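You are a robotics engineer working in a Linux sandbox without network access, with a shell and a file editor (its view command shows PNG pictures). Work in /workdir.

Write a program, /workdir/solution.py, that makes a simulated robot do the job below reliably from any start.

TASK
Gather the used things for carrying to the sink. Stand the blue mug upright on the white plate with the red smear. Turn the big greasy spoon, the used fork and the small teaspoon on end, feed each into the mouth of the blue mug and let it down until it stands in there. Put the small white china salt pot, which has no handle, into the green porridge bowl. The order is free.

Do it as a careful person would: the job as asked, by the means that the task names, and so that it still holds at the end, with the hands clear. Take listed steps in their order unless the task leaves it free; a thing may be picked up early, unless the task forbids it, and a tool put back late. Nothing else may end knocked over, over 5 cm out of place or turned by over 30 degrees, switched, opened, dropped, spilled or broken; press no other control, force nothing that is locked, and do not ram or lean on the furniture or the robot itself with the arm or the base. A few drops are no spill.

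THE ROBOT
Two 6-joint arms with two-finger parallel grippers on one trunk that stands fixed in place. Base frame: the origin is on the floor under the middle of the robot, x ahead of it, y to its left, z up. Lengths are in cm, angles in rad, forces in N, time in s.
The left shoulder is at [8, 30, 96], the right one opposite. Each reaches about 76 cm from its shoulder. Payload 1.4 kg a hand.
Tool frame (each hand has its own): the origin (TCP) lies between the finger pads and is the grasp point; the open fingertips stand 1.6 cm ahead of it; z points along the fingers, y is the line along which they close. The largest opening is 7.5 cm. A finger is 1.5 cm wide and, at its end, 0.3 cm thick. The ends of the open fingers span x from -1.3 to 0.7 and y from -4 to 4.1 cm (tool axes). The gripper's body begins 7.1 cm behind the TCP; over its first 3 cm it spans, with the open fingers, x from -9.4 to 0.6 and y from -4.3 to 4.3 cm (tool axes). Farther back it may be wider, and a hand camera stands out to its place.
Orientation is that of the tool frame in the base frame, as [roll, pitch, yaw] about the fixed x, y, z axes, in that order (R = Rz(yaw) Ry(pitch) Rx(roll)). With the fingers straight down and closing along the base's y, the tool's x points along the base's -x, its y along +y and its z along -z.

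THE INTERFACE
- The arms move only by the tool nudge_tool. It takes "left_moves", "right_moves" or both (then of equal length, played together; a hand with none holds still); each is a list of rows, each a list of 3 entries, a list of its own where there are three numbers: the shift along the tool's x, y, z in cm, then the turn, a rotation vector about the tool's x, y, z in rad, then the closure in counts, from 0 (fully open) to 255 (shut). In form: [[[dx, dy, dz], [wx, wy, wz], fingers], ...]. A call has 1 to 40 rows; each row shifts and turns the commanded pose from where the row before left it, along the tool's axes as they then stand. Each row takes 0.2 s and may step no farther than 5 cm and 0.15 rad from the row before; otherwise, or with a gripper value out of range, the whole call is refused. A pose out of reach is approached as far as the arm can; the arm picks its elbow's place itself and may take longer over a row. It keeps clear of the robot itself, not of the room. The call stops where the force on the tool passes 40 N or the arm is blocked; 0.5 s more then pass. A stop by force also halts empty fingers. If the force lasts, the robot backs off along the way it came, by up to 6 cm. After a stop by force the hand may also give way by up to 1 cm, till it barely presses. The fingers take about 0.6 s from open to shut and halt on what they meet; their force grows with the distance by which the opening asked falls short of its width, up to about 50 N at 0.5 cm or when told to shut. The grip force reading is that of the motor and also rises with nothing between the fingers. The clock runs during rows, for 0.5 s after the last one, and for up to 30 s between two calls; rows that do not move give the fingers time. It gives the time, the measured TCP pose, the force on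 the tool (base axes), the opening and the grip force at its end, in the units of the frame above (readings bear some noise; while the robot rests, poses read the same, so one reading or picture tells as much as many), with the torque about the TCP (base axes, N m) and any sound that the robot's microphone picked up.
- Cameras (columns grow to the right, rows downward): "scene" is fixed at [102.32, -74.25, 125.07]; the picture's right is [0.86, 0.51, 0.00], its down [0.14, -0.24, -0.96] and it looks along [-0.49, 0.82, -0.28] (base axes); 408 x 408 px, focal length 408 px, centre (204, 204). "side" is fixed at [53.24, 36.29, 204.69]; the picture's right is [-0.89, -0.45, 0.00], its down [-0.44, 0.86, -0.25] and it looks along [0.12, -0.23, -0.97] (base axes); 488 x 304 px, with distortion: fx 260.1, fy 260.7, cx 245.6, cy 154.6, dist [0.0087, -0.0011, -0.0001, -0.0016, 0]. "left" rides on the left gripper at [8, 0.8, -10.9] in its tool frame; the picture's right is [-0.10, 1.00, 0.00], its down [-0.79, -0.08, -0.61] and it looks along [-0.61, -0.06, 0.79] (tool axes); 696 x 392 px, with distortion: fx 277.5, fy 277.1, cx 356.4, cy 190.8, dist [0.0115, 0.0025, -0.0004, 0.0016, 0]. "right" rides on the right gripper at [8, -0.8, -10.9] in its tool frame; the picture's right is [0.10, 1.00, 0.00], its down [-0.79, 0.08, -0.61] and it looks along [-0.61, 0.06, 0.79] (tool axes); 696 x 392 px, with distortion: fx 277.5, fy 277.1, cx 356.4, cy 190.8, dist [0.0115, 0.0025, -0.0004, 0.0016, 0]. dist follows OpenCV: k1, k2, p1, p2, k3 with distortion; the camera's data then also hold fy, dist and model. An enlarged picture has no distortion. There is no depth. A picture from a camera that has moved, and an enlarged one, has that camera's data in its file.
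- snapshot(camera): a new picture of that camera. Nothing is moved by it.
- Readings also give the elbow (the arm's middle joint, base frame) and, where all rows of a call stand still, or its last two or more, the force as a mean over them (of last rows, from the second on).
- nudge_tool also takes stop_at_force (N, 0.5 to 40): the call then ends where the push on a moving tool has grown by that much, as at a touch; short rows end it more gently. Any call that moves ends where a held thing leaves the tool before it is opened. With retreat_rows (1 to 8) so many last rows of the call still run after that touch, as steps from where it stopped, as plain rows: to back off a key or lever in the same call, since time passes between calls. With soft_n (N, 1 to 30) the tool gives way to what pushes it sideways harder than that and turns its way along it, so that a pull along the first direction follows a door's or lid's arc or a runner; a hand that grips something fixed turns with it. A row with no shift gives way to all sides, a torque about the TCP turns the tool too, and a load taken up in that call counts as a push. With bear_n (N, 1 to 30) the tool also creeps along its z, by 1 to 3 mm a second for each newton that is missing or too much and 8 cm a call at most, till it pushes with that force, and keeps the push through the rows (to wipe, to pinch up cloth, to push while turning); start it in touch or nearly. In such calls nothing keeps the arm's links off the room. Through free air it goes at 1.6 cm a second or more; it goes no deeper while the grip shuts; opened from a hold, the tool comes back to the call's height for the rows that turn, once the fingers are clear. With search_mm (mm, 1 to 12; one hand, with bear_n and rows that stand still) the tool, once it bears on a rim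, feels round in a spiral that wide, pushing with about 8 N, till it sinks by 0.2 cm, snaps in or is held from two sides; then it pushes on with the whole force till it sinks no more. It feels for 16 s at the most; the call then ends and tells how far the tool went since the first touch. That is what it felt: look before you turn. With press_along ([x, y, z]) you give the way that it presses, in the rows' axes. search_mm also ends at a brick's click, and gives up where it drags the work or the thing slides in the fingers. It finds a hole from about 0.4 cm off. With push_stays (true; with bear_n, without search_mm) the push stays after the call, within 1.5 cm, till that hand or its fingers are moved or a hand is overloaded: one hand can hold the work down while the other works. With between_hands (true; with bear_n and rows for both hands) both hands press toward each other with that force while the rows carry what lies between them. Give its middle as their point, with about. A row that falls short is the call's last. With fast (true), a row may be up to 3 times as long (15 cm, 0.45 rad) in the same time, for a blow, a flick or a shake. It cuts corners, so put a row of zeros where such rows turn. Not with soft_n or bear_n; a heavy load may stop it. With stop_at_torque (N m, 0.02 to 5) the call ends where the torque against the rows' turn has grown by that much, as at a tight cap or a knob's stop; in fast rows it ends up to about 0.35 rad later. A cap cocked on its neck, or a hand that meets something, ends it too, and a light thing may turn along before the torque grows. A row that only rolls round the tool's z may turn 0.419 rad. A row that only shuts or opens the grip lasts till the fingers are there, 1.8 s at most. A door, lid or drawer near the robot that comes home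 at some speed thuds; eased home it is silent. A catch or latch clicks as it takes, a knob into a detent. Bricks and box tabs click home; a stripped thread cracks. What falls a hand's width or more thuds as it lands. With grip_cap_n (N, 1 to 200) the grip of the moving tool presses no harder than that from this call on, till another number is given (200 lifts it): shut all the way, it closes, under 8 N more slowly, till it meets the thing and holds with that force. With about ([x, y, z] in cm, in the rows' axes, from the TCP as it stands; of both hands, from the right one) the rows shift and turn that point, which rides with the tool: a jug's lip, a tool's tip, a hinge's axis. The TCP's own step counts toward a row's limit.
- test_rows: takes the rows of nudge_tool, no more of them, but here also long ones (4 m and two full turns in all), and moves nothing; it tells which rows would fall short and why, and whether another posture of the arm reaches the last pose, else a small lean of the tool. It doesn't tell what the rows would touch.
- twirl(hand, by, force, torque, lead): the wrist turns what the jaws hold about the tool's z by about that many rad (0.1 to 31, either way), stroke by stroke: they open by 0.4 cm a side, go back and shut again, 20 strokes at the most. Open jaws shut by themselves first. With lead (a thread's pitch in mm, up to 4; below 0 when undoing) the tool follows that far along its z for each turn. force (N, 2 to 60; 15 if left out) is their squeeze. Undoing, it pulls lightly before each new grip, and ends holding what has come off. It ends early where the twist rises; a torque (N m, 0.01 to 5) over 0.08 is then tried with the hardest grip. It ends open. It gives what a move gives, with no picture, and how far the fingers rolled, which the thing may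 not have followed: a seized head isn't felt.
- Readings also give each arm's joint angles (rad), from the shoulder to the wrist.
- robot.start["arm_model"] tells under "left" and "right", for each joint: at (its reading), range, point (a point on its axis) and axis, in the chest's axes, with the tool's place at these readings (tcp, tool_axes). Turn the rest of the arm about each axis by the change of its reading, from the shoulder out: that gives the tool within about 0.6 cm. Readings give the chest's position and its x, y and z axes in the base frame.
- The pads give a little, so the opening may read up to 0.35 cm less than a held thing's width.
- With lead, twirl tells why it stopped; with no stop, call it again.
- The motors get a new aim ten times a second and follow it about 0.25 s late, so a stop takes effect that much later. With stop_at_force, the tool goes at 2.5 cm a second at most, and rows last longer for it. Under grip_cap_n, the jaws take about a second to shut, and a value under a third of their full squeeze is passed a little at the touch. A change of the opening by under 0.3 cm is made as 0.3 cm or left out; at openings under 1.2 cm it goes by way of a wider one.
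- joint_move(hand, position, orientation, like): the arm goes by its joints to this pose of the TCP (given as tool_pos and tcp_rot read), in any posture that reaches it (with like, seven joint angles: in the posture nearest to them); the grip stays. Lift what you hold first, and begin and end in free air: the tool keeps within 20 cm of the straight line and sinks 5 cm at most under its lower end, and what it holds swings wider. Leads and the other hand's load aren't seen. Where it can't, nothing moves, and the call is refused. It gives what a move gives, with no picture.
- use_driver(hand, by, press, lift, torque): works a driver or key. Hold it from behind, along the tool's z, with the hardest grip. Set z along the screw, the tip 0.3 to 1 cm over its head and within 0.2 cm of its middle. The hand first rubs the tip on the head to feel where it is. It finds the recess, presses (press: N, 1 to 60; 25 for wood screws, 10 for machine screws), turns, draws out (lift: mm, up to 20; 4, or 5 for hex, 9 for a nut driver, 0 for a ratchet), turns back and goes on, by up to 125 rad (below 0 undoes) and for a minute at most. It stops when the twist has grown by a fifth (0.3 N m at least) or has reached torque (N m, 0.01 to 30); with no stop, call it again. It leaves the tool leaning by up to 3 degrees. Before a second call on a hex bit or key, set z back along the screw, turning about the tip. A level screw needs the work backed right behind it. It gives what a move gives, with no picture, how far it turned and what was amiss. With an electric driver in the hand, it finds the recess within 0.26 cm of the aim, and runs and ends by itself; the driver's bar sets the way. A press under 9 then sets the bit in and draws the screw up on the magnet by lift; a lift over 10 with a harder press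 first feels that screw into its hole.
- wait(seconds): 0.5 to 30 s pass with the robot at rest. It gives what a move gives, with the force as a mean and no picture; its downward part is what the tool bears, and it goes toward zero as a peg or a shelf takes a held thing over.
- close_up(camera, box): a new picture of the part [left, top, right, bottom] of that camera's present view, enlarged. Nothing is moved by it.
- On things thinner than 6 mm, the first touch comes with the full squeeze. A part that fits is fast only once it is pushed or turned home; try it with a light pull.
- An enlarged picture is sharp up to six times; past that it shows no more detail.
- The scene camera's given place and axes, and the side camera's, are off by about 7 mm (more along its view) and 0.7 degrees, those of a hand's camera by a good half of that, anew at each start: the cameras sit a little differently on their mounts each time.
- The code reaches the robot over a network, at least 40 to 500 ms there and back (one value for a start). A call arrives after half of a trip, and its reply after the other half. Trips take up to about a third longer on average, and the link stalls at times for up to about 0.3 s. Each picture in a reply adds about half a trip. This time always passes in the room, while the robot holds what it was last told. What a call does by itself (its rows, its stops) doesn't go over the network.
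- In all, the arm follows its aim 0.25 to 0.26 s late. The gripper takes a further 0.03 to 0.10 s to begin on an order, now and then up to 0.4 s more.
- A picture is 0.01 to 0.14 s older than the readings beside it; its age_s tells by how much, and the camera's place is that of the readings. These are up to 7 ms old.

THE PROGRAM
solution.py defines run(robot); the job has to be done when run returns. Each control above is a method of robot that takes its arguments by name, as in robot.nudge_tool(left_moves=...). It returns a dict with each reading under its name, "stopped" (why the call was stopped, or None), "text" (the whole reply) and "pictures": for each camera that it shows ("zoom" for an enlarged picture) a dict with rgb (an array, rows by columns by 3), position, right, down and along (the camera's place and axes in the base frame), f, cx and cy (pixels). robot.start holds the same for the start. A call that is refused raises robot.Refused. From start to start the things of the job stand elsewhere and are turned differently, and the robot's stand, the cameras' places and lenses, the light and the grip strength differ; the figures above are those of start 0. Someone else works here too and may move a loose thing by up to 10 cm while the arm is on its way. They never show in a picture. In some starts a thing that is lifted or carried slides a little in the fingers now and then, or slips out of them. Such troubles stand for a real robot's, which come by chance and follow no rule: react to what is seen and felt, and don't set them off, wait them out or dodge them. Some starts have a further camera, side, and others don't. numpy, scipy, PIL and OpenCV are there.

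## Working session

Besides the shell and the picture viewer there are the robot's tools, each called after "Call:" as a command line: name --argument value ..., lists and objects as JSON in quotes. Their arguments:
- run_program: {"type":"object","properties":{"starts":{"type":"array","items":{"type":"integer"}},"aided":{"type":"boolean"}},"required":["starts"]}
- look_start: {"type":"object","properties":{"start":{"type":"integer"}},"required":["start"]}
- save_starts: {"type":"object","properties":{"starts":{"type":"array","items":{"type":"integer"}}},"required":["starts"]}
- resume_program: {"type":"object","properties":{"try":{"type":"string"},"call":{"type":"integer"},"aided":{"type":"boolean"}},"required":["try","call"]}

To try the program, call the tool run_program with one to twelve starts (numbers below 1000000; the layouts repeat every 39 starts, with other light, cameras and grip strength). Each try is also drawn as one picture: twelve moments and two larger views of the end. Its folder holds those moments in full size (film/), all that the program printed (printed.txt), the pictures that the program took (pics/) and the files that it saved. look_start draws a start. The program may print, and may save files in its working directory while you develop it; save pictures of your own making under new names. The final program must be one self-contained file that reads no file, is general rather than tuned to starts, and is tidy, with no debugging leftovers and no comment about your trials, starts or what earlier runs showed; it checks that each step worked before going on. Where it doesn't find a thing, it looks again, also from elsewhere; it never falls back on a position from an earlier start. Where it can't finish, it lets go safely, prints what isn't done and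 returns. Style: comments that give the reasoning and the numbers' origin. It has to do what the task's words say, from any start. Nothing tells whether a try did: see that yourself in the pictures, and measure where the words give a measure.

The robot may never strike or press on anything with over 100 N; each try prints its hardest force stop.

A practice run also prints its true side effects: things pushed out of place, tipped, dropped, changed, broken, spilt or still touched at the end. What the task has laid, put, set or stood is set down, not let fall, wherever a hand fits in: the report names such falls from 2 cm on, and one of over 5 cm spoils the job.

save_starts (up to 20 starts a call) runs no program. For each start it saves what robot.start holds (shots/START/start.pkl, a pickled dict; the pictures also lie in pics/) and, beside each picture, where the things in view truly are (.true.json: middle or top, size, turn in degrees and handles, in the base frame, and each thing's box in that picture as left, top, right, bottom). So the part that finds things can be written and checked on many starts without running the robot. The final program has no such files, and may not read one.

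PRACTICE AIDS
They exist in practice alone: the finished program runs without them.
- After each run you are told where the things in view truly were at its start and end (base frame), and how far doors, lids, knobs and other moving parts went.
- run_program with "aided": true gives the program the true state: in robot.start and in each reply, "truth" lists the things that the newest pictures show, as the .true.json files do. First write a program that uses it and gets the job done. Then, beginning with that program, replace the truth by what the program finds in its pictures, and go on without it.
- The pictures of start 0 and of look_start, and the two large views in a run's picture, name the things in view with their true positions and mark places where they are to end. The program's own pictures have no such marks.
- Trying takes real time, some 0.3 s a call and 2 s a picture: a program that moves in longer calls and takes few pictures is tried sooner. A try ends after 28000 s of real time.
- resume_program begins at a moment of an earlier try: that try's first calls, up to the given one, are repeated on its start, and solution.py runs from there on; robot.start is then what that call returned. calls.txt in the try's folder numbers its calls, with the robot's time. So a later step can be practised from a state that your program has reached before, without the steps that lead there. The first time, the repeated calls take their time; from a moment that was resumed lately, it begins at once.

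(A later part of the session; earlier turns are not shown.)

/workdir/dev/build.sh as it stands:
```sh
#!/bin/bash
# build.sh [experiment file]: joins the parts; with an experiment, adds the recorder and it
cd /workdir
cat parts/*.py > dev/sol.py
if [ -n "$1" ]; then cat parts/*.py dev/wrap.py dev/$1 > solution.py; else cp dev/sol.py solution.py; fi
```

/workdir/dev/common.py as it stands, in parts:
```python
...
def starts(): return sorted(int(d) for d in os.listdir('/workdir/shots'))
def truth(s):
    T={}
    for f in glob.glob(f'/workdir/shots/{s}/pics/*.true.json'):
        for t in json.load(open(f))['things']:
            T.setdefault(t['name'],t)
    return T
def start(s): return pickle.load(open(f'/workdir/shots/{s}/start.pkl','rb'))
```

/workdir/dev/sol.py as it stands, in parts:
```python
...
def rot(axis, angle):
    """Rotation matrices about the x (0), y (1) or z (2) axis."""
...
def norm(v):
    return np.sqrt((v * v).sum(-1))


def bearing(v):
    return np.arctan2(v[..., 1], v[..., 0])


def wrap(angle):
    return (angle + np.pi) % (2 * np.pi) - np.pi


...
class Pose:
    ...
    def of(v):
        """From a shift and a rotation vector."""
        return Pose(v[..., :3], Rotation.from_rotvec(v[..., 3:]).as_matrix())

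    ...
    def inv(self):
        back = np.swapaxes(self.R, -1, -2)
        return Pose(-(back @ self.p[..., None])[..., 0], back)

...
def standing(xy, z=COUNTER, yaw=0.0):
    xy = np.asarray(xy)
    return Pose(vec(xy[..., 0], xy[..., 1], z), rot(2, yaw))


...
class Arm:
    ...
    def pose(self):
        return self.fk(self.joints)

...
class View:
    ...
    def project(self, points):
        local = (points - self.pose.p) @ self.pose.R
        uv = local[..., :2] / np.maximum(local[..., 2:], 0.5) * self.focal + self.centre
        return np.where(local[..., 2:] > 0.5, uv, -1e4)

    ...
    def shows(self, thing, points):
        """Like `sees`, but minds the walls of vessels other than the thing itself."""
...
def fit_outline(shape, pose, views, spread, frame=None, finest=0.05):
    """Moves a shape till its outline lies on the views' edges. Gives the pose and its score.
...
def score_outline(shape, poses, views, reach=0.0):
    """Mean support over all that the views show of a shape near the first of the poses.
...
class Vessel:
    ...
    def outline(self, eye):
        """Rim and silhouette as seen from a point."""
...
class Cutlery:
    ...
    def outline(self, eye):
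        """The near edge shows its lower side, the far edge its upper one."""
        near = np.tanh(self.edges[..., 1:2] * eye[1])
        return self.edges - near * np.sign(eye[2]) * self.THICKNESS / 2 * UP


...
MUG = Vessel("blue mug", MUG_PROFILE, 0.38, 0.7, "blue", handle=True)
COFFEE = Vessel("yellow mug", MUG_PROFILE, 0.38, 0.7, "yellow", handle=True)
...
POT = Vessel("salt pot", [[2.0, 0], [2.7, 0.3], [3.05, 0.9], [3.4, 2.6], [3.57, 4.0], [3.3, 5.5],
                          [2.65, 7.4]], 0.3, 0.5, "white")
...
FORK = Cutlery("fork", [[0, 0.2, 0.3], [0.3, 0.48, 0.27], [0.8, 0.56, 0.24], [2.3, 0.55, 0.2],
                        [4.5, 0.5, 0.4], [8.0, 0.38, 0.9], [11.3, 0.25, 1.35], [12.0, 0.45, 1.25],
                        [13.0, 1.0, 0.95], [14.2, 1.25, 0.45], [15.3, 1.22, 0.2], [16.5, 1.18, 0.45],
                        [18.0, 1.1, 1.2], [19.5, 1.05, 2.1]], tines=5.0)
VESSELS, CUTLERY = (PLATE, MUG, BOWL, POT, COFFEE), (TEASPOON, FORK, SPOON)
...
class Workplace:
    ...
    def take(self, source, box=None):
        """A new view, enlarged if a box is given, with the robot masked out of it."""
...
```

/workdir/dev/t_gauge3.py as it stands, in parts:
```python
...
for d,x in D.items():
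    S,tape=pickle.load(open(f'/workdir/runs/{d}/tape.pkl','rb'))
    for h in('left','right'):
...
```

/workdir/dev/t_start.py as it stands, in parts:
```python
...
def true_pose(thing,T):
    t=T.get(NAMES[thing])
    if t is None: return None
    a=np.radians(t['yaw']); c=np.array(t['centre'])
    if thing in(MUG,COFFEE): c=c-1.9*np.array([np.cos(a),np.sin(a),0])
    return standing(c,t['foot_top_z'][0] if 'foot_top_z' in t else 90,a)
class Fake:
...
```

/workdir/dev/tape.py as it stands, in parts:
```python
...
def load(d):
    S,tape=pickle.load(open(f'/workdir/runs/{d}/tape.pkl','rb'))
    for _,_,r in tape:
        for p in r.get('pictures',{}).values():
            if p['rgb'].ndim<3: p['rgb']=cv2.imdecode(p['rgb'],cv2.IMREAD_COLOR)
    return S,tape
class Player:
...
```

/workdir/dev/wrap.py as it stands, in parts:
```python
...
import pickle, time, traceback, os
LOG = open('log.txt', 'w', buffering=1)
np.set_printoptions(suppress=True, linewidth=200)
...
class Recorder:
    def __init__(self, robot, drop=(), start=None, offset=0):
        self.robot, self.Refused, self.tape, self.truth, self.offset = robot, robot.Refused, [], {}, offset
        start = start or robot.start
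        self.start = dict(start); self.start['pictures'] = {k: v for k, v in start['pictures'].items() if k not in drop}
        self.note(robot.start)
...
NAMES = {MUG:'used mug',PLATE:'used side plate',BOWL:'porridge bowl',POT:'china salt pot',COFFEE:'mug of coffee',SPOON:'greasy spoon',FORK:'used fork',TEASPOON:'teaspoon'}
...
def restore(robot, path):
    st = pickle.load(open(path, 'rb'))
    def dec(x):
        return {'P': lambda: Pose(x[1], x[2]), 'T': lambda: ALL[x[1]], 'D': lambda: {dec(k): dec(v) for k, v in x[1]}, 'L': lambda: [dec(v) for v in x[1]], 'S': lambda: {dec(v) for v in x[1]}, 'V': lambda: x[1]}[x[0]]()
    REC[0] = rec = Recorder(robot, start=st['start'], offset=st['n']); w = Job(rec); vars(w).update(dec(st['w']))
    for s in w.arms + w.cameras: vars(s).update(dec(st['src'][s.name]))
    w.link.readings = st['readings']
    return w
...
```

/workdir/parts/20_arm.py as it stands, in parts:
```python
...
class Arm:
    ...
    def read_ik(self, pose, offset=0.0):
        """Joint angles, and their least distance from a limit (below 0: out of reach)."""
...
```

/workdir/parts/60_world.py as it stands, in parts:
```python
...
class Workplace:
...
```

View /workdir/runs/010_start26/film.png

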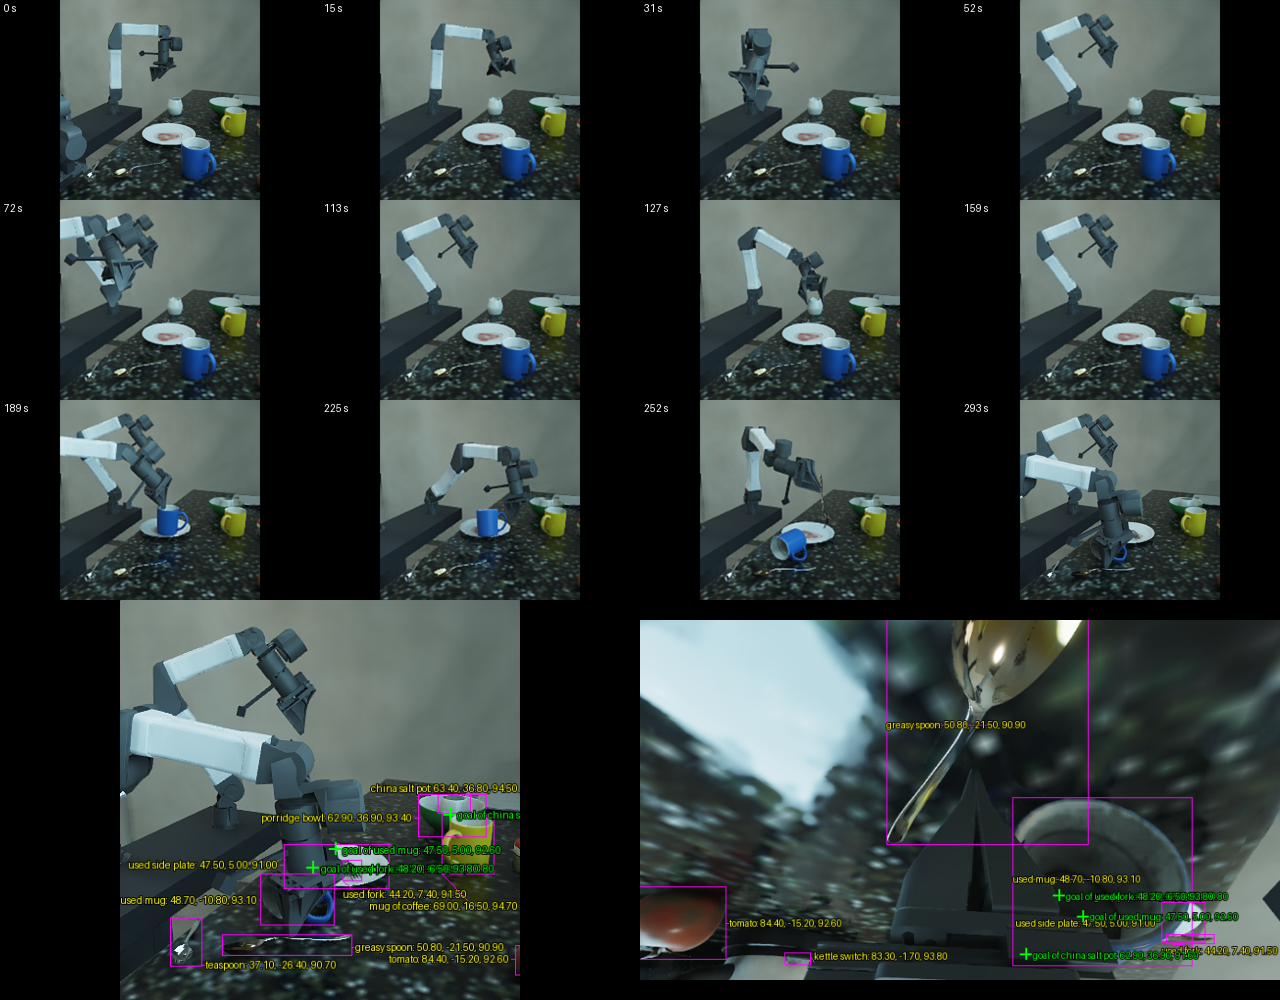

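```bash
cd /workdir; cat dev/mont.py; cat dev/t_cal.py | head -50; cat dev/t_start.py | head -50; cat dev/common.py
```

```text
import sys,cv2,numpy as np
# usage: mont.py out cols width files...
out,cols,w=sys.argv[1],int(sys.argv[2]),int(sys.argv[3]); fs=sys.argv[4:]
ims=[]
for f in fs:
    im=cv2.imread(f); im=cv2.resize(im,(w,int(round(im.shape[0]*w/im.shape[1]))),interpolation=cv2.INTER_AREA if w<im.shape[1] else cv2.INTER_CUBIC); cv2.putText(im,f.split('/')[-1][:-4],(5,18),0,.55,(0,255,255),1); ims.append(im)
H=max(i.shape[0] for i in ims); ims=[np.pad(i,((0,H-i.shape[0]),(0,0),(0,0))) for i in ims]
while len(ims)%cols: ims.append(np.zeros_like(ims[0]))
cv2.imwrite(out,np.vstack([np.hstack(ims[i:i+cols]) for i in range(0,len(ims),cols)]))
from tape import *
import sys
def surveyed(d,drop=(),upto=None):
    w,views=replay(d,drop,upto)
    groups=[[v for v in views if v.source is c and v.zoom] for c in w.cameras]
    for a in w.arms:
        vs=[v for v in views if v.source is a]
        w.fit_mount(a,vs); groups+=[[v] for v in vs]
    groups=[g for g in groups if g]
    for g in groups:
        for v in g: v.locate()
    w.stone=calibrate(groups); w.worktop=ConvexHull(w.stone[:,:2]).equations
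    for c in w.cameras: c.overview=[v for v in views if v.source is c and not v.zoom][0]; c.overview.locate()
    return w,sum(groups,[])
if __name__=='__main__':
  for d in sys.argv[1:]:
   for drop in((),('side',)):
    t=time.time(); w,views=surveyed(d,drop); T=truth(int(d.split('start')[1])%39)
    o='%s %s %.0fs '%(d[4:],len(drop),time.time()-t); t=time.time(); F={}
    pl=w.places[w.off_stone(w.places)<7]
    for th in (PLATE,MUG,BOWL,COFFEE,POT):
        F[th]=find_vessel(th,views,pl); pl=pl[norm(pl-F[th][0].p)>th.radius+2]
        for v in views: v.vessels[th]=F[th][0]
    o+='%.0fs '%(time.time()-t); t=time.time()
    F.update(find_cutlery(CUTLERY,views,(w.off_stone(MAP)<7)&(w.reach(MAP)<76)))
    o+='%.0fs '%(time.time()-t)
    A={th:(F[th][0].p[:2]@[1,1j],true_pose(th,T).p[:2]@[1,1j]) for th in F if true_pose(th,T)}
    g=[x for x in A.values() if abs(x[0]-x[1])<3]; k=np.polyfit(*np.array(g).T,1)
    print(o,'off %.1f sc %.3f |'%(np.mean([abs(a-b) for a,b in g]),abs(k[0])),' '.join('%s %.2f/%.2f'%(th.name[:3],F[th][1],abs(np.polyval(k,A[th][0])-A[th][1])) for th in A))
from sol import *
from common import *
import time
NAMES={MUG:'used mug',PLATE:'used side plate',BOWL:'porridge bowl',POT:'china salt pot',COFFEE:'mug of coffee',SPOON:'greasy spoon',FORK:'used fork',TEASPOON:'teaspoon'}
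def true_pose(thing,T):
    t=T.get(NAMES[thing])
    if t is None: return None
    a=np.radians(t['yaw']); c=np.array(t['centre'])
    if thing in(MUG,COFFEE): c=c-1.9*np.array([np.cos(a),np.sin(a),0])
    return standing(c,t['foot_top_z'][0] if 'foot_top_z' in t else 90,a)
class Fake:
    class Refused(Exception): pass
    def __init__(s,S): s.start=S
if __name__=='__main__':
  for s in starts():
    S=start(s); T=truth(s); w=Workplace(Fake(S)); v=w.cameras[0].overview
    for a in w.arms: v.hide_balls(a.balls(a.joints,a.gap))
    o=[]; t=time.time()
    for th in VESSELS:
        p,sc=find_vessel(th,[v],w.places); tp=true_pose(th,T)
        o.append('%s %.2f %4.1f'%(th.name[:5],sc,norm(p.p-tp.p) if p is not None and tp is not None else -1))
    print(s,' | '.join(o),'%.1fs'%(time.time()-t))
import json, glob, pickle, os, numpy as np
def starts(): return sorted(int(d) for d in os.listdir('/workdir/shots'))
def truth(s):
    T={}
    for f in glob.glob(f'/workdir/shots/{s}/pics/*.true.json'):
        for t in json.load(open(f))['things']:
            T.setdefault(t['name'],t)
    return T
def start(s): return pickle.load(open(f'/workdir/shots/{s}/start.pkl','rb'))
```

```bash
cd /workdir/runs/010_start26/pics; python3 /workdir/dev/mont.py /workdir/dev/m.png 4 400 112_zoom.png 117_zoom.png 120_zoom.png 138_zoom.png 142_zoom.png 155_zoom.png 159_zoom.png 162_zoom.png 113_zoom.png 118_zoom.png 121_zoom.png 139_zoom.png; sed -n 105,150p ../calls.txt | cut -c1-200
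```

```text
105 196.4 s nudge_tool
106 198.3 s nudge_tool
107 199.4 s nudge_tool
108 200.5 s nudge_tool
109 201.6 s nudge_tool
110 202.7 s nudge_tool
111 204.9 s nudge_tool
112 206.2 s nudge_tool
113 208.3 s nudge_tool
114 213.0 s nudge_tool
115 213.2 s close_up
116 213.5 s close_up
117 218.1 s nudge_tool
118 222.2 s nudge_tool
119 222.4 s close_up
120 222.7 s close_up
121 223.0 s snapshot
122 224.6 s nudge_tool
123 225.7 s nudge_tool
124 226.8 s nudge_tool
125 227.9 s nudge_tool
126 230.0 s nudge_tool
127 231.1 s nudge_tool
128 235.0 s nudge_tool
129 237.5 s nudge_tool
130 237.7 s close_up
131 237.9 s close_up
132 238.2 s snapshot
133 243.9 s nudge_tool
134 244.1 s close_up
135 244.4 s close_up
136 244.7 s snapshot
137 245.0 s close_up
138 245.3 s close_up
139 245.6 s snapshot
140 248.3 s nudge_tool
141 249.5 s nudge_tool
142 252.4 s nudge_tool
143 253.5 s nudge_tool
144 254.6 s nudge_tool
145 255.7 s nudge_tool
146 256.7 s nudge_tool
147 260.2 s nudge_tool
148 261.6 s nudge_tool
149 263.9 s nudge_tool
150 268.4 s nudge_tool
```

View /workdir/dev/m.png

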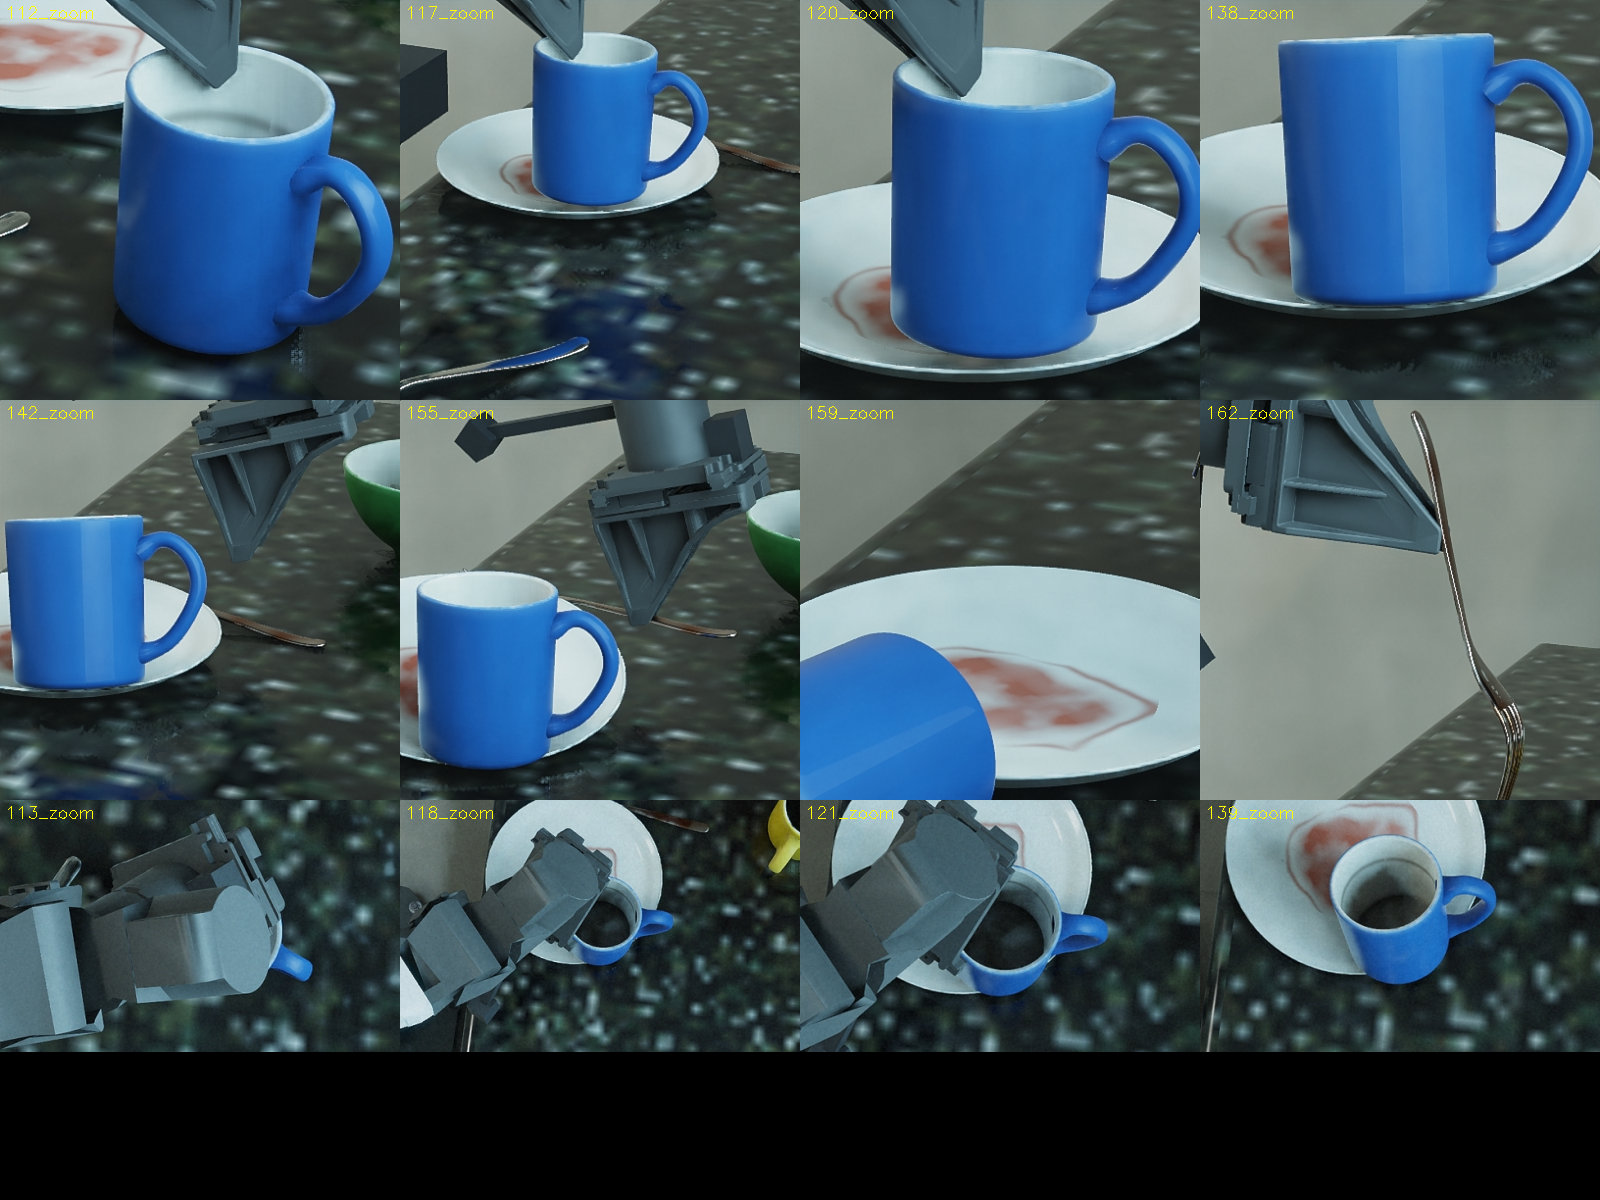

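```bash
cd /workdir/dev; cat > t_j.py <<'E'
from tape import *
np.set_printoptions(suppress=True,linewidth=200,precision=2)
S,tape=load('010_start26')
for i,(n,k,r) in enumerate(tape):
    if 88<i<118 and r.get('truth'):
        print(i+1,[(t['name'][:9],t['centre'],t['yaw']) for t in r['truth'] if 'plate' in t['name'] or 'used mug' in t['name']])
w=Workplace(Player(S))
for a in w.arms:
    cmd=Pose(S[a.name+'_tool_pos'],Rotation.from_euler('xyz',S[a.name+'_tcp_rot']).as_matrix()); w.link.readings=S
    qc0=qm0=a.joints
    for i,(n,k,r) in enumerate(tape):
        if n!='nudge_tool' or a.name+'_moves' not in k: continue
        for p,t,c in k[a.name+'_moves']: cmd=cmd*Pose.of(np.r_[p,t])
        w.link.readings=r
        qc=a.read_ik(cmd)[0]; qm=a.joints
        if a.name=='right' and 76<i<112 or a.name=='left' and 42<i<70: print(a.name[0],i+1,len(k[a.name+'_moves']),'dc',np.degrees(qc-qc0),'dm',np.degrees(qm-qm0),'lag',np.degrees(qc-qm), 'B' if 'bear_n' in k else '')
        qc0,qm0=qc,qm
E
python3 t_j.py
```

```text
90 [('used mug', [66.8, -15.9, 94.9], -20.0), ('used side', [48.2, 4.0, 91.0], -4.0)]
91 [('used mug', [65.1, -16.1, 94.8], -20.0), ('used side', [48.2, 4.0, 91.0], -4.0)]
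92 [('used mug', [65.1, -16.1, 94.8], -20.0), ('used side', [48.2, 4.0, 91.0], -4.0)]
93 [('used mug', [65.1, -16.1, 94.8], -20.0), ('used side', [48.2, 4.0, 91.0], -4.0)]
94 [('used mug', [65.1, -16.1, 94.8], -20.0), ('used side', [48.2, 4.0, 91.0], -4.0)]
95 [('used mug', [49.8, 3.5, 97.2], 5.0), ('used side', [44.5, 9.3, 91.0], -7.0)]
96 [('used mug', [49.8, 3.5, 97.2], 5.0), ('used side', [44.5, 9.3, 91.0], -7.0)]
97 [('used mug', [49.8, 3.5, 97.2], 5.0), ('used side', [44.5, 9.3, 91.0], -7.0)]
98 [('used mug', [49.8, 3.5, 97.2], 5.0), ('used side', [44.5, 9.3, 91.0], -7.0)]
99 [('used mug', [49.8, 3.5, 97.2], 5.0), ('used side', [44.5, 9.3, 91.0], -7.0)]
100 [('used mug', [49.8, 3.5, 97.2], 5.0), ('used side', [44.5, 9.3, 91.0], -7.0)]
101 [('used mug', [49.8, 3.5, 97.2], 5.0), ('used side', [44.5, 9.3, 91.0], -7.0)]
102 [('used mug', [49.7, 2.5, 98.0], 7.0), ('used side', [44.5, 9.3, 91.0], -7.0)]
103 [('used mug', [50.1, 2.3, 98.6], 6.0), ('used side', [44.5, 9.3, 91.0], -7.0)]
104 [('used mug', [50.3, 2.7, 99.1], 7.0), ('used side', [44.5, 9.3, 91.0], -7.0)]
105 [('used mug', [50.2, 2.6, 98.4], 7.0), ('used side', [44.5, 9.3, 91.0], -7.0)]
106 [('used mug', [50.6, 2.8, 96.8], 7.0), ('used side', [44.4, 9.3, 91.0], -6.0)]
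107 [('used mug', [50.4, 2.7, 96.8], 7.0), ('used side', [44.4, 9.3, 91.0], -6.0)]
108 [('used mug', [50.3, 2.6, 96.8], 7.0), ('used side', [44.4, 9.3, 91.0], -6.0)]
109 [('used mug', [50.3, 2.6, 96.8], 7.0), ('used side', [44.4, 9.3, 91.0], -6.0)]
110 [('used mug', [50.3, 2.6, 96.7], 7.0), ('used side', [44.4, 9.3, 91.0], -6.0)]
111 [('used mug', [50.3, 2.6, 96.6], 7.0), ('used side', [44.4, 9.2, 91.2], -6.0)]
112 [('used mug', [49.8, 3.3, 96.6], 8.0), ('used side', [44.4, 9.2, 91.0], -6.0)]
113 [('used mug', [49.5, 4.0, 96.3], 10.0), ('used side', [44.4, 9.2, 91.0], -6.0)]
114 [('used mug', [49.5, 4.0, 96.3], 10.0), ('used side', [44.4, 9.2, 91.0], -6.0)]
115 [('used mug', [49.5, 4.0, 96.3], 10.0), ('used side', [44.4, 9.2, 91.0], -6.0)]
116 [('used mug', [49.5, 4.0, 96.3], 10.0), ('used side', [44.4, 9.2, 91.0], -6.0)]
117 [('used mug', [49.5, 4.0, 96.3], 10.0), ('used side', [44.4, 9.2, 91.0], -6.0)]
118 [('used mug', [49.5, 4.0, 96.3], 10.0), ('used side', [44.4, 9.2, 91.0], -6.0)]
l 46 2 dc [-0.68 -1.5   0.74 -0.   -0.   -0.2 ] dm [-0.4  -0.65  0.67 -0.13 -0.31 -0.21] lag [-0.15 -0.34  0.36 -0.22 -0.29 -0.32] 
l 47 2 dc [ 0.38 -0.    0.    0.98  1.09  0.  ] dm [ 0.17 -0.14  0.12  0.71  0.44 -0.09] lag [ 0.06 -0.2   0.23  0.05  0.36 -0.22] 
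l 48 2 dc [-0.    1.09 -0.01 -1.32 -0.    0.43] dm [ 0.13  0.68  0.06 -0.42 -0.02  0.01] lag [-0.07  0.21  0.16 -0.84  0.38  0.2 ] 
l 49 2 dc [-0.45 -1.4  -0.69 -0.12 -0.    0.33] dm [-0.58 -0.63 -0.44 -0.21  0.    0.29] lag [ 0.06 -0.57 -0.08 -0.75  0.37  0.24] 
l 50 9 dc [  7.01   4.8    8.55 -17.05   3.23   7.62] dm [  6.96   3.92   8.37 -18.22   3.22   7.66] lag [0.12 0.31 0.09 0.41 0.38 0.2 ] 
l 51 2 dc [-0.73 -0.64 -1.25  1.91  0.   -0.  ] dm [-0.21 -0.1  -0.13  1.61  0.48  0.29] lag [-0.39 -0.23 -1.02  0.72 -0.1  -0.09] 
l 52 2 dc [-0.11 -0.   -0.2  -1.29 -1.22 -0.82] dm [-0.03 -0.19 -0.25 -0.69 -0.74 -0.44] lag [-0.48 -0.05 -0.97  0.12 -0.57 -0.47] 
l 53 2 dc [-0.09  0.74  0.    1.    0.94  0.7 ] dm [ 0.08  0.1  -0.12  0.2   0.53  0.63] lag [-0.65  0.59 -0.85  0.92 -0.17 -0.41] 
l 54 2 dc [0. 0. 0. 0. 0. 0.] dm [-0.04  0.1  -0.07  0.08  0.08  0.32] lag [-0.61  0.49 -0.78  0.85 -0.25 -0.73] 
l 55 6 dc [-0.15 -2.17 -4.49  5.94 -1.11 -1.37] dm [-0.6  -0.95 -4.33  7.29 -0.36 -1.88] lag [-0.16 -0.73 -0.94 -0.5  -1.   -0.22] 
l 59 16 dc [ 10.13  37.82 -56.47  -1.69  47.36  47.9 ] dm [ 10.13  37.2  -56.9   -0.99  46.67  47.82] lag [-0.16 -0.11 -0.51 -1.19 -0.31 -0.13] 
l 66 2 dc [ -0.85   5.71 -10.32   8.15  -3.5   -3.67] dm [ -0.88   5.67 -10.18   7.86  -3.64  -3.44] lag [-0.13 -0.08 -0.65 -0.91 -0.17 -0.35] 
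l 67 10 dc [  0.19  -2.18  18.81 -16.95   0.88  -0.25] dm [  0.1   -1.42  18.24 -16.32   0.57  -0.31] lag [-0.04 -0.84 -0.09 -1.54  0.14 -0.29] 
l 68 2 dc [-0.   -0.85  0.32 -0.04 -1.08  0.  ] dm [ 0.04 -0.04  0.15 -0.09 -0.63 -0.23] lag [-0.08 -1.66  0.08 -1.49 -0.31 -0.06] 
l 69 2 dc [-0.   -0.51  0.14 -0.02  0.96  0.87] dm [ 0.01 -0.35  0.15 -0.15  0.62  0.52] lag [-0.09 -1.82  0.08 -1.35  0.03  0.29] 
l 70 7 dc [0. 0. 0. 0. 0. 0.] dm [ 0.02 -0.02  2.39 -3.46  0.03 -0.03] lag [-0.11 -1.8  -2.32  2.11 -0.    0.31] B
r 81 3 dc [-0.64 -1.19  3.21 -0.8   1.03  0.37] dm [-0.35  0.17  0.79  0.28  0.68 -0.26] lag [-0.06  0.    1.21 -0.8   0.3   0.19] 
r 82 2 dc [ 0.36 -0.4   1.41 -1.02 -1.07  0.62] dm [ 0.23  0.05  0.33 -0.14 -0.59  0.23] lag [ 0.07 -0.45  2.29 -1.69 -0.18  0.58] 
r 83 2 dc [-0.37 -0.44  1.06 -0.87  0.93  0.11] dm [-0.2   0.16  2.01 -1.66  0.4   0.39] lag [-0.09 -1.05  1.34 -0.89  0.34  0.3 ] 
r 84 3 dc [ 0.29 -0.65 -1.75  1.54 -0.88 -0.84] dm [ 0.17 -0.67  0.48 -0.15 -0.38 -0.19] lag [ 0.03 -1.03 -0.88  0.8  -0.16 -0.35] 
r 85 7 dc [ -0.18  -2.31  12.74 -10.75   0.91  -0.07] dm [-0.14 -2.33 11.22 -9.26  0.37 -0.22] lag [-0.02 -1.    0.64 -0.69  0.38 -0.2 ] 
r 86 2 dc [ 0.    0.75  0.43 -0.62 -0.77  0.68] dm [-0.02  0.08  1.   -0.99 -0.43  0.04] lag [-0.   -0.33  0.07 -0.32  0.04  0.44] 
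r 87 2 dc [ 0.34  0.01 -1.47  1.18  0.9   0.16] dm [ 0.11 -0.07 -1.47  1.13  0.48  0.3 ] lag [ 0.23 -0.25  0.06 -0.27  0.46  0.29] 
r 88 2 dc [-0.    0.42  1.75 -1.54 -0.9  -0.75] dm [ 0.13  0.03  2.1  -1.8  -0.17 -0.17] lag [ 0.1   0.14 -0.29 -0.   -0.27 -0.28] 
r 89 2 dc [-0.46  0.02 -2.12  1.85 -0.    0.  ] dm [-0.18 -0.1  -2.34  1.8  -0.12 -0.05] lag [-0.18  0.25 -0.07  0.05 -0.15 -0.23] 
r 90 2 dc [0. 0. 0. 0. 0. 0.] dm [-0.02  0.01 -0.07 -0.39  0.19 -0.23] lag [-0.16  0.24  0.01  0.43 -0.34 -0.  ] 
r 91 6 dc [ 0.13  1.7  -8.7   8.02 -0.13  0.8 ] dm [ 0.01  2.43 -7.65  9.95 -0.28  0.84] lag [-0.04 -0.5  -1.04 -1.5  -0.18 -0.04] 
r 95 14 dc [ 26.84 -17.78  20.9   -5.57   3.87  -2.63] dm [ 26.46 -16.48  20.93  -5.12   3.37  -2.32] lag [ 0.33 -1.8  -1.07 -1.95  0.32 -0.35] 
r 102 2 dc [-2.44 -3.    3.88 -2.48 -3.26 -1.93] dm [-2.08 -3.32  3.74 -1.63 -2.73 -1.57] lag [-0.02 -1.47 -0.93 -2.79 -0.2  -0.72] 
r 103 2 dc [ 0.    1.29 -1.99  0.95  1.02 -0.48] dm [-0.1   0.06 -1.05  0.65  0.48 -0.43] lag [ 0.08 -0.25 -1.88 -2.5   0.33 -0.77] 
r 104 2 dc [ 0.57  0.34 -0.07 -1.15 -0.84 -0.04] dm [ 0.31  0.3  -0.84 -0.35 -0.43 -0.24] lag [ 0.34 -0.21 -1.1  -3.3  -0.08 -0.56] 
r 105 2 dc [-0.47  0.1   1.64 -0.11  0.93  0.78] dm [-0.26  0.21  0.82 -0.31  0.19  0.48] lag [ 0.12 -0.32 -0.27 -3.1   0.65 -0.26] 
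r 106 6 dc [ 0.45 -1.28  5.19 -4.76  0.08 -0.87] dm [ 0.32 -0.1   4.41 -5.18  0.39 -0.33] lag [ 0.26 -1.5   0.51 -2.68  0.35 -0.8 ] 
r 107 2 dc [-0.57 -0.42  0.92  1.21 -1.01  0.02] dm [-0.36 -0.85  1.21 -0.28 -0.61 -0.43] lag [ 0.05 -1.07  0.21 -1.19 -0.04 -0.35] 
r 108 2 dc [ 0.58  1.34 -1.25  0.75  1.03  1.04] dm [ 0.52  0.1   0.01 -0.06  0.86  0.57] lag [ 0.11  0.16 -1.05 -0.38  0.12  0.13] 
r 109 2 dc [-0.73  0.32 -0.31  0.77 -1.26  0.01] dm [-0.36  0.27 -0.65  0.85 -0.32  0.2 ] lag [-0.26  0.21 -0.71 -0.46 -0.82 -0.05] 
r 110 2 dc [ 0.    0.02  1.23 -0.53 -0.23 -0.83] dm [-0.    0.05 -0.05  0.13 -0.54 -0.4 ] lag [-0.26  0.18  0.58 -1.12 -0.51 -0.48] 
r 111 7 dc [0. 0. 0. 0. 0. 0.] dm [-0.11  0.03  0.44 -0.44 -0.14 -0.23] lag [-0.14  0.16  0.14 -0.68 -0.37 -0.26] B
r 112 2 dc [0. 0. 0. 0. 0. 0.] dm [ 0.09 -0.02  0.18 -0.38 -0.36 -0.13] lag [-0.24  0.18 -0.05 -0.3  -0.01 -0.12] 
```

```bash
cd /workdir/dev; cat > rp.py <<'E'
"""offline replay from a checkpoint: at(d, n) gives a Job as at checkpoint <= n and the views since"""
import os,sys,glob,pickle,time
src=open('/workdir/dev/sol.py').read()+open('/workdir/dev/wrap.py').read().replace("open('log.txt', 'w', buffering=1)","open(os.devnull,'w')")
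exec(compile(src,'sol.py','exec'))
np.set_printoptions(suppress=True,linewidth=200,precision=2)
_T={}
def rundir(d):
    return d if os.path.isdir(d) else glob.glob(f'/workdir/runs/{d}*')[0]
def load(d):
    if d not in _T:
        S,tape=pickle.load(open(rundir(d)+'/tape.pkl','rb')); _T[d]=S,tape
    return _T[d]
def decoded(r):
    for p in r.get('pictures',{}).values():
        if p['rgb'].ndim<3: p['rgb']=cv2.imdecode(p['rgb'],cv2.IMREAD_COLOR)
    return r
class Player:
    class Refused(Exception): pass
    def __init__(s,S): s.start=S; s.next=None
    def snapshot(s,**k): return s.next
    def close_up(s,**k): return s.next
def job(d,n):
    cks=[int(f.split('_')[-1][:-4]) for f in glob.glob(rundir(d)+'/ck_*.pkl')]
    c=max([x for x in cks if x<=n] or [min(cks)])
    S,tape=load(d); P=Player(S); w=restore(P,rundir(d)+f'/ck_{c}.pkl'); w.link.robot=P; w.d=d
    return w
def entry(w,n):
    S,tape=load(w.d); return tape[n-1-S.get('offset',0)]
def goto(w,n):
    S,tape=load(w.d); w.truth={}
    for name,k,r in tape[:n-S.get('offset',0)]:
        if 't' in r: w.link.readings=r
        for t in r.get('truth') or []: w.truth[t['name']]=t
def view(w,n):
    goto(w,n); name,k,r=entry(w,n); w.link.robot.next=decoded(r)
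    v=w.take({x.name:x for x in w.arms+w.cameras}[k['camera']],k.get('box')); v.index=n; return v
def true(w,thing):
    t=w.truth[NAMES[thing]]; a=np.radians(t['yaw']); c=np.array(t['centre'])
    if thing in(MUG,COFFEE): c=c-1.9*np.array([np.cos(a),np.sin(a),0])
    return standing(c,90,a)
def draw(im,v,segs,col=(255,0,0),k=1):
    for a,b in v.project(segs):
        if abs(a).max()<5000 and abs(b).max()<5000: cv2.line(im,tuple(((a+.5)*k*16-8).astype(int)),tuple(((b+.5)*k*16-8).astype(int)),col,1,cv2.LINE_AA,4)
def overlay(v,items,k=1,mask=True):
    im=cv2.resize(v.rgb,None,fx=k,fy=k,interpolation=cv2.INTER_CUBIC)
    if mask:
        m=cv2.resize(v.free,None,fx=k,fy=k,interpolation=0); im[(m==0)&(cv2.dilate(m,np.ones((3,3)))>0)]=(255,0,255)
    for th,p,col in items:
        o=th.outline(p.inv()(v.pose.p[None])[0]); s=v.shows(th,p(o.mean(1))); draw(im,v,p(o[s].reshape(-1,3)).reshape(-1,2,3),col,k)
    return im
def sheet(ims,cols,name='m.png',h=392):
    ims=[cv2.resize(i,(int(i.shape[1]*h/i.shape[0]),h),interpolation=cv2.INTER_AREA) for i in ims]
    rows=[np.hstack(ims[i:i+cols]) for i in range(0,len(ims),cols)]; W=max(r.shape[1] for r in rows)
    cv2.imwrite('/workdir/dev/'+name,np.vstack([np.pad(r,((0,0),(0,W-r.shape[1]),(0,0))) for r in rows])[...,::-1])
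E
./build.sh; cd dev 2>/dev/null; cat > t_a.py <<'E'
from rp import *
ims=[]
for th,ns in((POT,(43,44,45)),(MUG,(78,79,80)),(FORK,(119,120,121))):
    w=job('010',ns[0]); vs=[view(w,n) for n in ns]; p=w.poses[th]
    o=[]
    for v in vs:
        q,s=fit_outline(th,p,[v],[1,1,0,0,0,.05*(th in CUTLERY)]); o.append((v.source.name,(q.p-p.p).round(2),round(s,2),round(score_outline(th,Pose(p.p[None],p.R),[v])[0],2)))
        ims.append(overlay(v,[(th,p,(255,0,0)),(th,q,(0,255,0))]))
    print(th.name,o)
sheet(ims,3)
E
python3 t_a.py
```

```text
salt pot [('scene', array([-0.24,  0.39,  0.  ]), np.float64(0.43), np.float64(0.24)), ('side', array([0.02, 0.02, 0.  ]), np.float64(0.53), np.float64(0.51)), ('left', array([-0.22,  0.13,  0.  ]), np.float64(0.44), np.float64(0.29))]
blue mug [('scene', array([-0.14,  0.4 ,  0.  ]), np.float64(0.38), np.float64(0.2)), ('side', array([0., 0., 0.]), np.float64(0.0), np.float64(0.0)), ('right', array([0.51, 0.  , 0.  ]), np.float64(0.27), np.float64(0.24))]
fork [('scene', array([ 0.67, -0.03,  0.  ]), np.float64(0.24), np.float64(0.14)), ('side', array([-0.01,  1.7 ,  0.  ]), np.float64(0.2), np.float64(0.06)), ('left', array([ 0.3 , -0.57,  0.  ]), np.float64(0.19), np.float64(0.03))]
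```

View /workdir/dev/m.png

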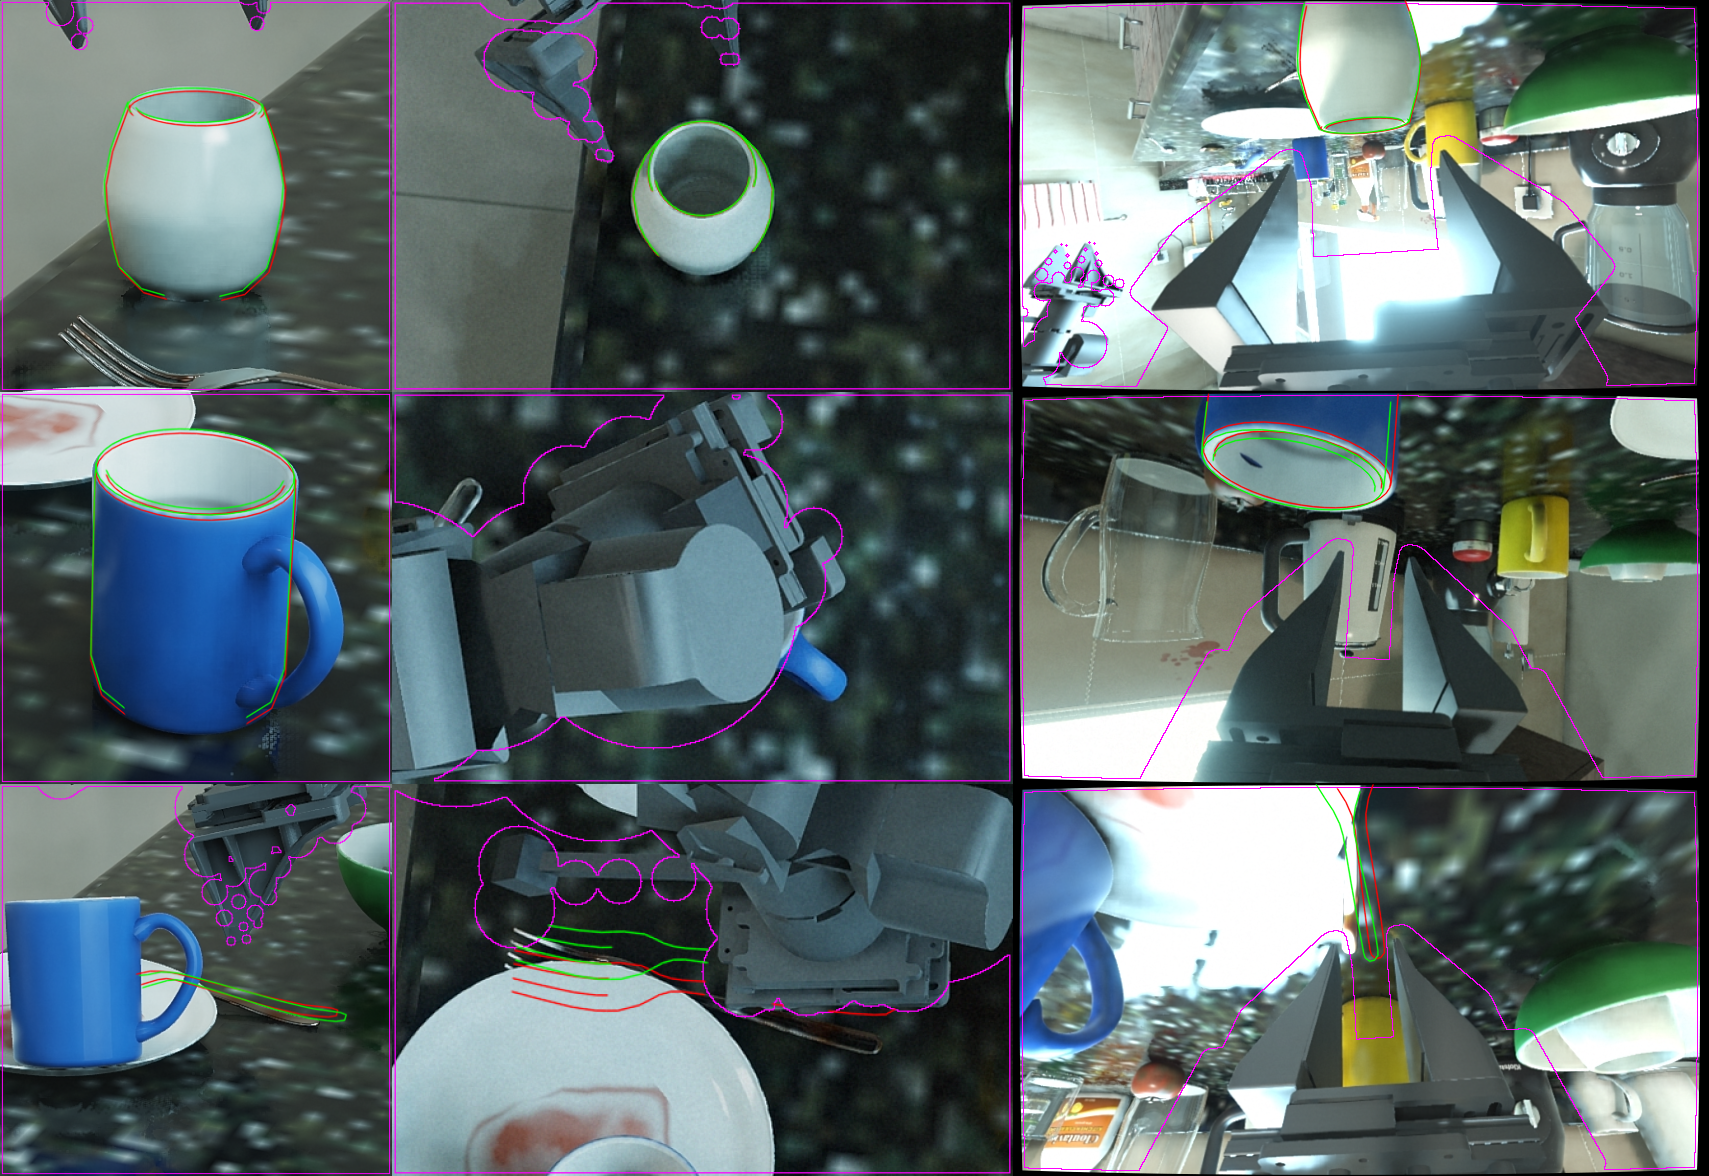

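```bash
cd /workdir/dev; cat t_plan.py; cat > t_b.py <<'E'
from t_start import *
np.set_printoptions(suppress=True,linewidth=200,precision=1)
rows=[]
for s in starts():
    T=truth(s); S=start(s); w=Workplace(Fake(S)); p=true_pose(MUG,T)
    a=min(w.arms,key=lambda a:norm((p.p-a.base)[:2])); d=(p.p-a.base)[:2]
    o=''
    for n,t in T.items():
        c=np.array(t['centre'])-p.p
        if norm(c[:2])<20 and n!='used mug': o+=' %s%s'%(n[:10],(c@rot(2,bearing(d)))[:2].round())
    rows.append((norm(d),'%d %s r %.1f handle %.0f %s'%(s,a.name,norm(d),np.degrees(wrap(p.yaw-bearing(d))),o)))
for r in sorted(rows)[::-1][:12]: print(r[1])
print([r[1].split()[5] for r in rows])
print({k:v for k,v in truth(0)['used mug'].items()})
E
python3 t_b.py
```

```text
from t_start import *
import sys
def world(s):
    S=start(s); T=truth(s); w=Job(Fake(S)); r=dict(S); w.link.readings=r
    for a in w.arms:
        P=a.read_fk(PARKED); r[a.name+'_tool_pos']=P.p; r[a.name+'_tcp_rot']=Rotation.from_matrix(np.array(P.R)).as_euler('xyz')
    for th in VESSELS+CUTLERY:
        p=true_pose(th,T)
        if p is not None: w.poses[th]=standing(p.p,90,p.yaw)
    return w
if __name__=='__main__':
  for s in starts()[int(sys.argv[1])::2]:
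    w=world(s); o='%2d '%s; t=time.time()
    for th in (POT,MUG,FORK,SPOON,TEASPOON):
        if th not in w.poses or HOMES[th] not in w.poses: o+='   ?  |'; continue
        c=[w.direct_plan(a,th) for a in w.arms]; k=int(c[1][0]<c[0][0]); o+=' %s %5.1f t%3.0f |'%('LR'[k],min(c[k][0],99),np.degrees(np.pi-c[k][1].tilt))
        del w.poses[th]
        if th is MUG: w.poses[MUG]=standing(w.poses[PLATE].p,90.9,0)
    print(o,'%.0fs'%(time.time()-t),flush=True)Traceback (most recent call last):
  File "/workdir/dev/t_b.py", line 9, in <module>
    c=np.array(t['centre'])-p.p
               ~^^^^^^^^^^
KeyError: 'centre'
```

```bash
cd /workdir/dev; sed -i "s/    for n,t in T.items():/    for n,t in [x for x in T.items() if 'centre' in x[1]]:/" t_b.py; python3 t_b.py
```

```text
0 right r 77.9 handle -117  top drawer[-17.  -7.] second dra[-17.  -7.]
3 right r 73.3 handle -27  top drawer[-17.  -7.] second dra[-17.  -7.]
30 right r 71.9 handle -168 
36 right r 68.8 handle 137  top drawer[ -6. -16.]
5 right r 67.8 handle -122  top drawer[-17.  -9.] second dra[-17.  -9.]
17 right r 67.1 handle 157  top drawer[-10. -14.]
13 right r 65.3 handle -145 
12 left r 65.2 handle -97 
33 right r 64.8 handle 137  top drawer[-10. -16.] second dra[-10. -16.]
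37 right r 64.7 handle -171  top drawer[-10. -14.] second dra[-10. -14.]
35 right r 64.4 handle 41 
21 right r 64.2 handle -75 
['-117', '-130', '74', '-27', '-51', '-122', '-139', '-92', '70', '115', '106', '178', '-97', '-145', '157', '171', '157', '31', '-151', '-75', '172', '34', '-11', '-37', '-44', '-38', '139', '130', '-168', '-176', '105', '137', '72', '41', '137', '-171', '-39']
{'name': 'used mug', 'centre': [82.9, -24.7, 94.7], 'size': [11.6, 7.8, 9.5], 'yaw': -112.0, 'tilt': 0, 'foot_top_z': [90.0, 99.5], 'handles': [[80.9, -29.6, 95.5]], 'box': [237, 63, 259, 88]}
```

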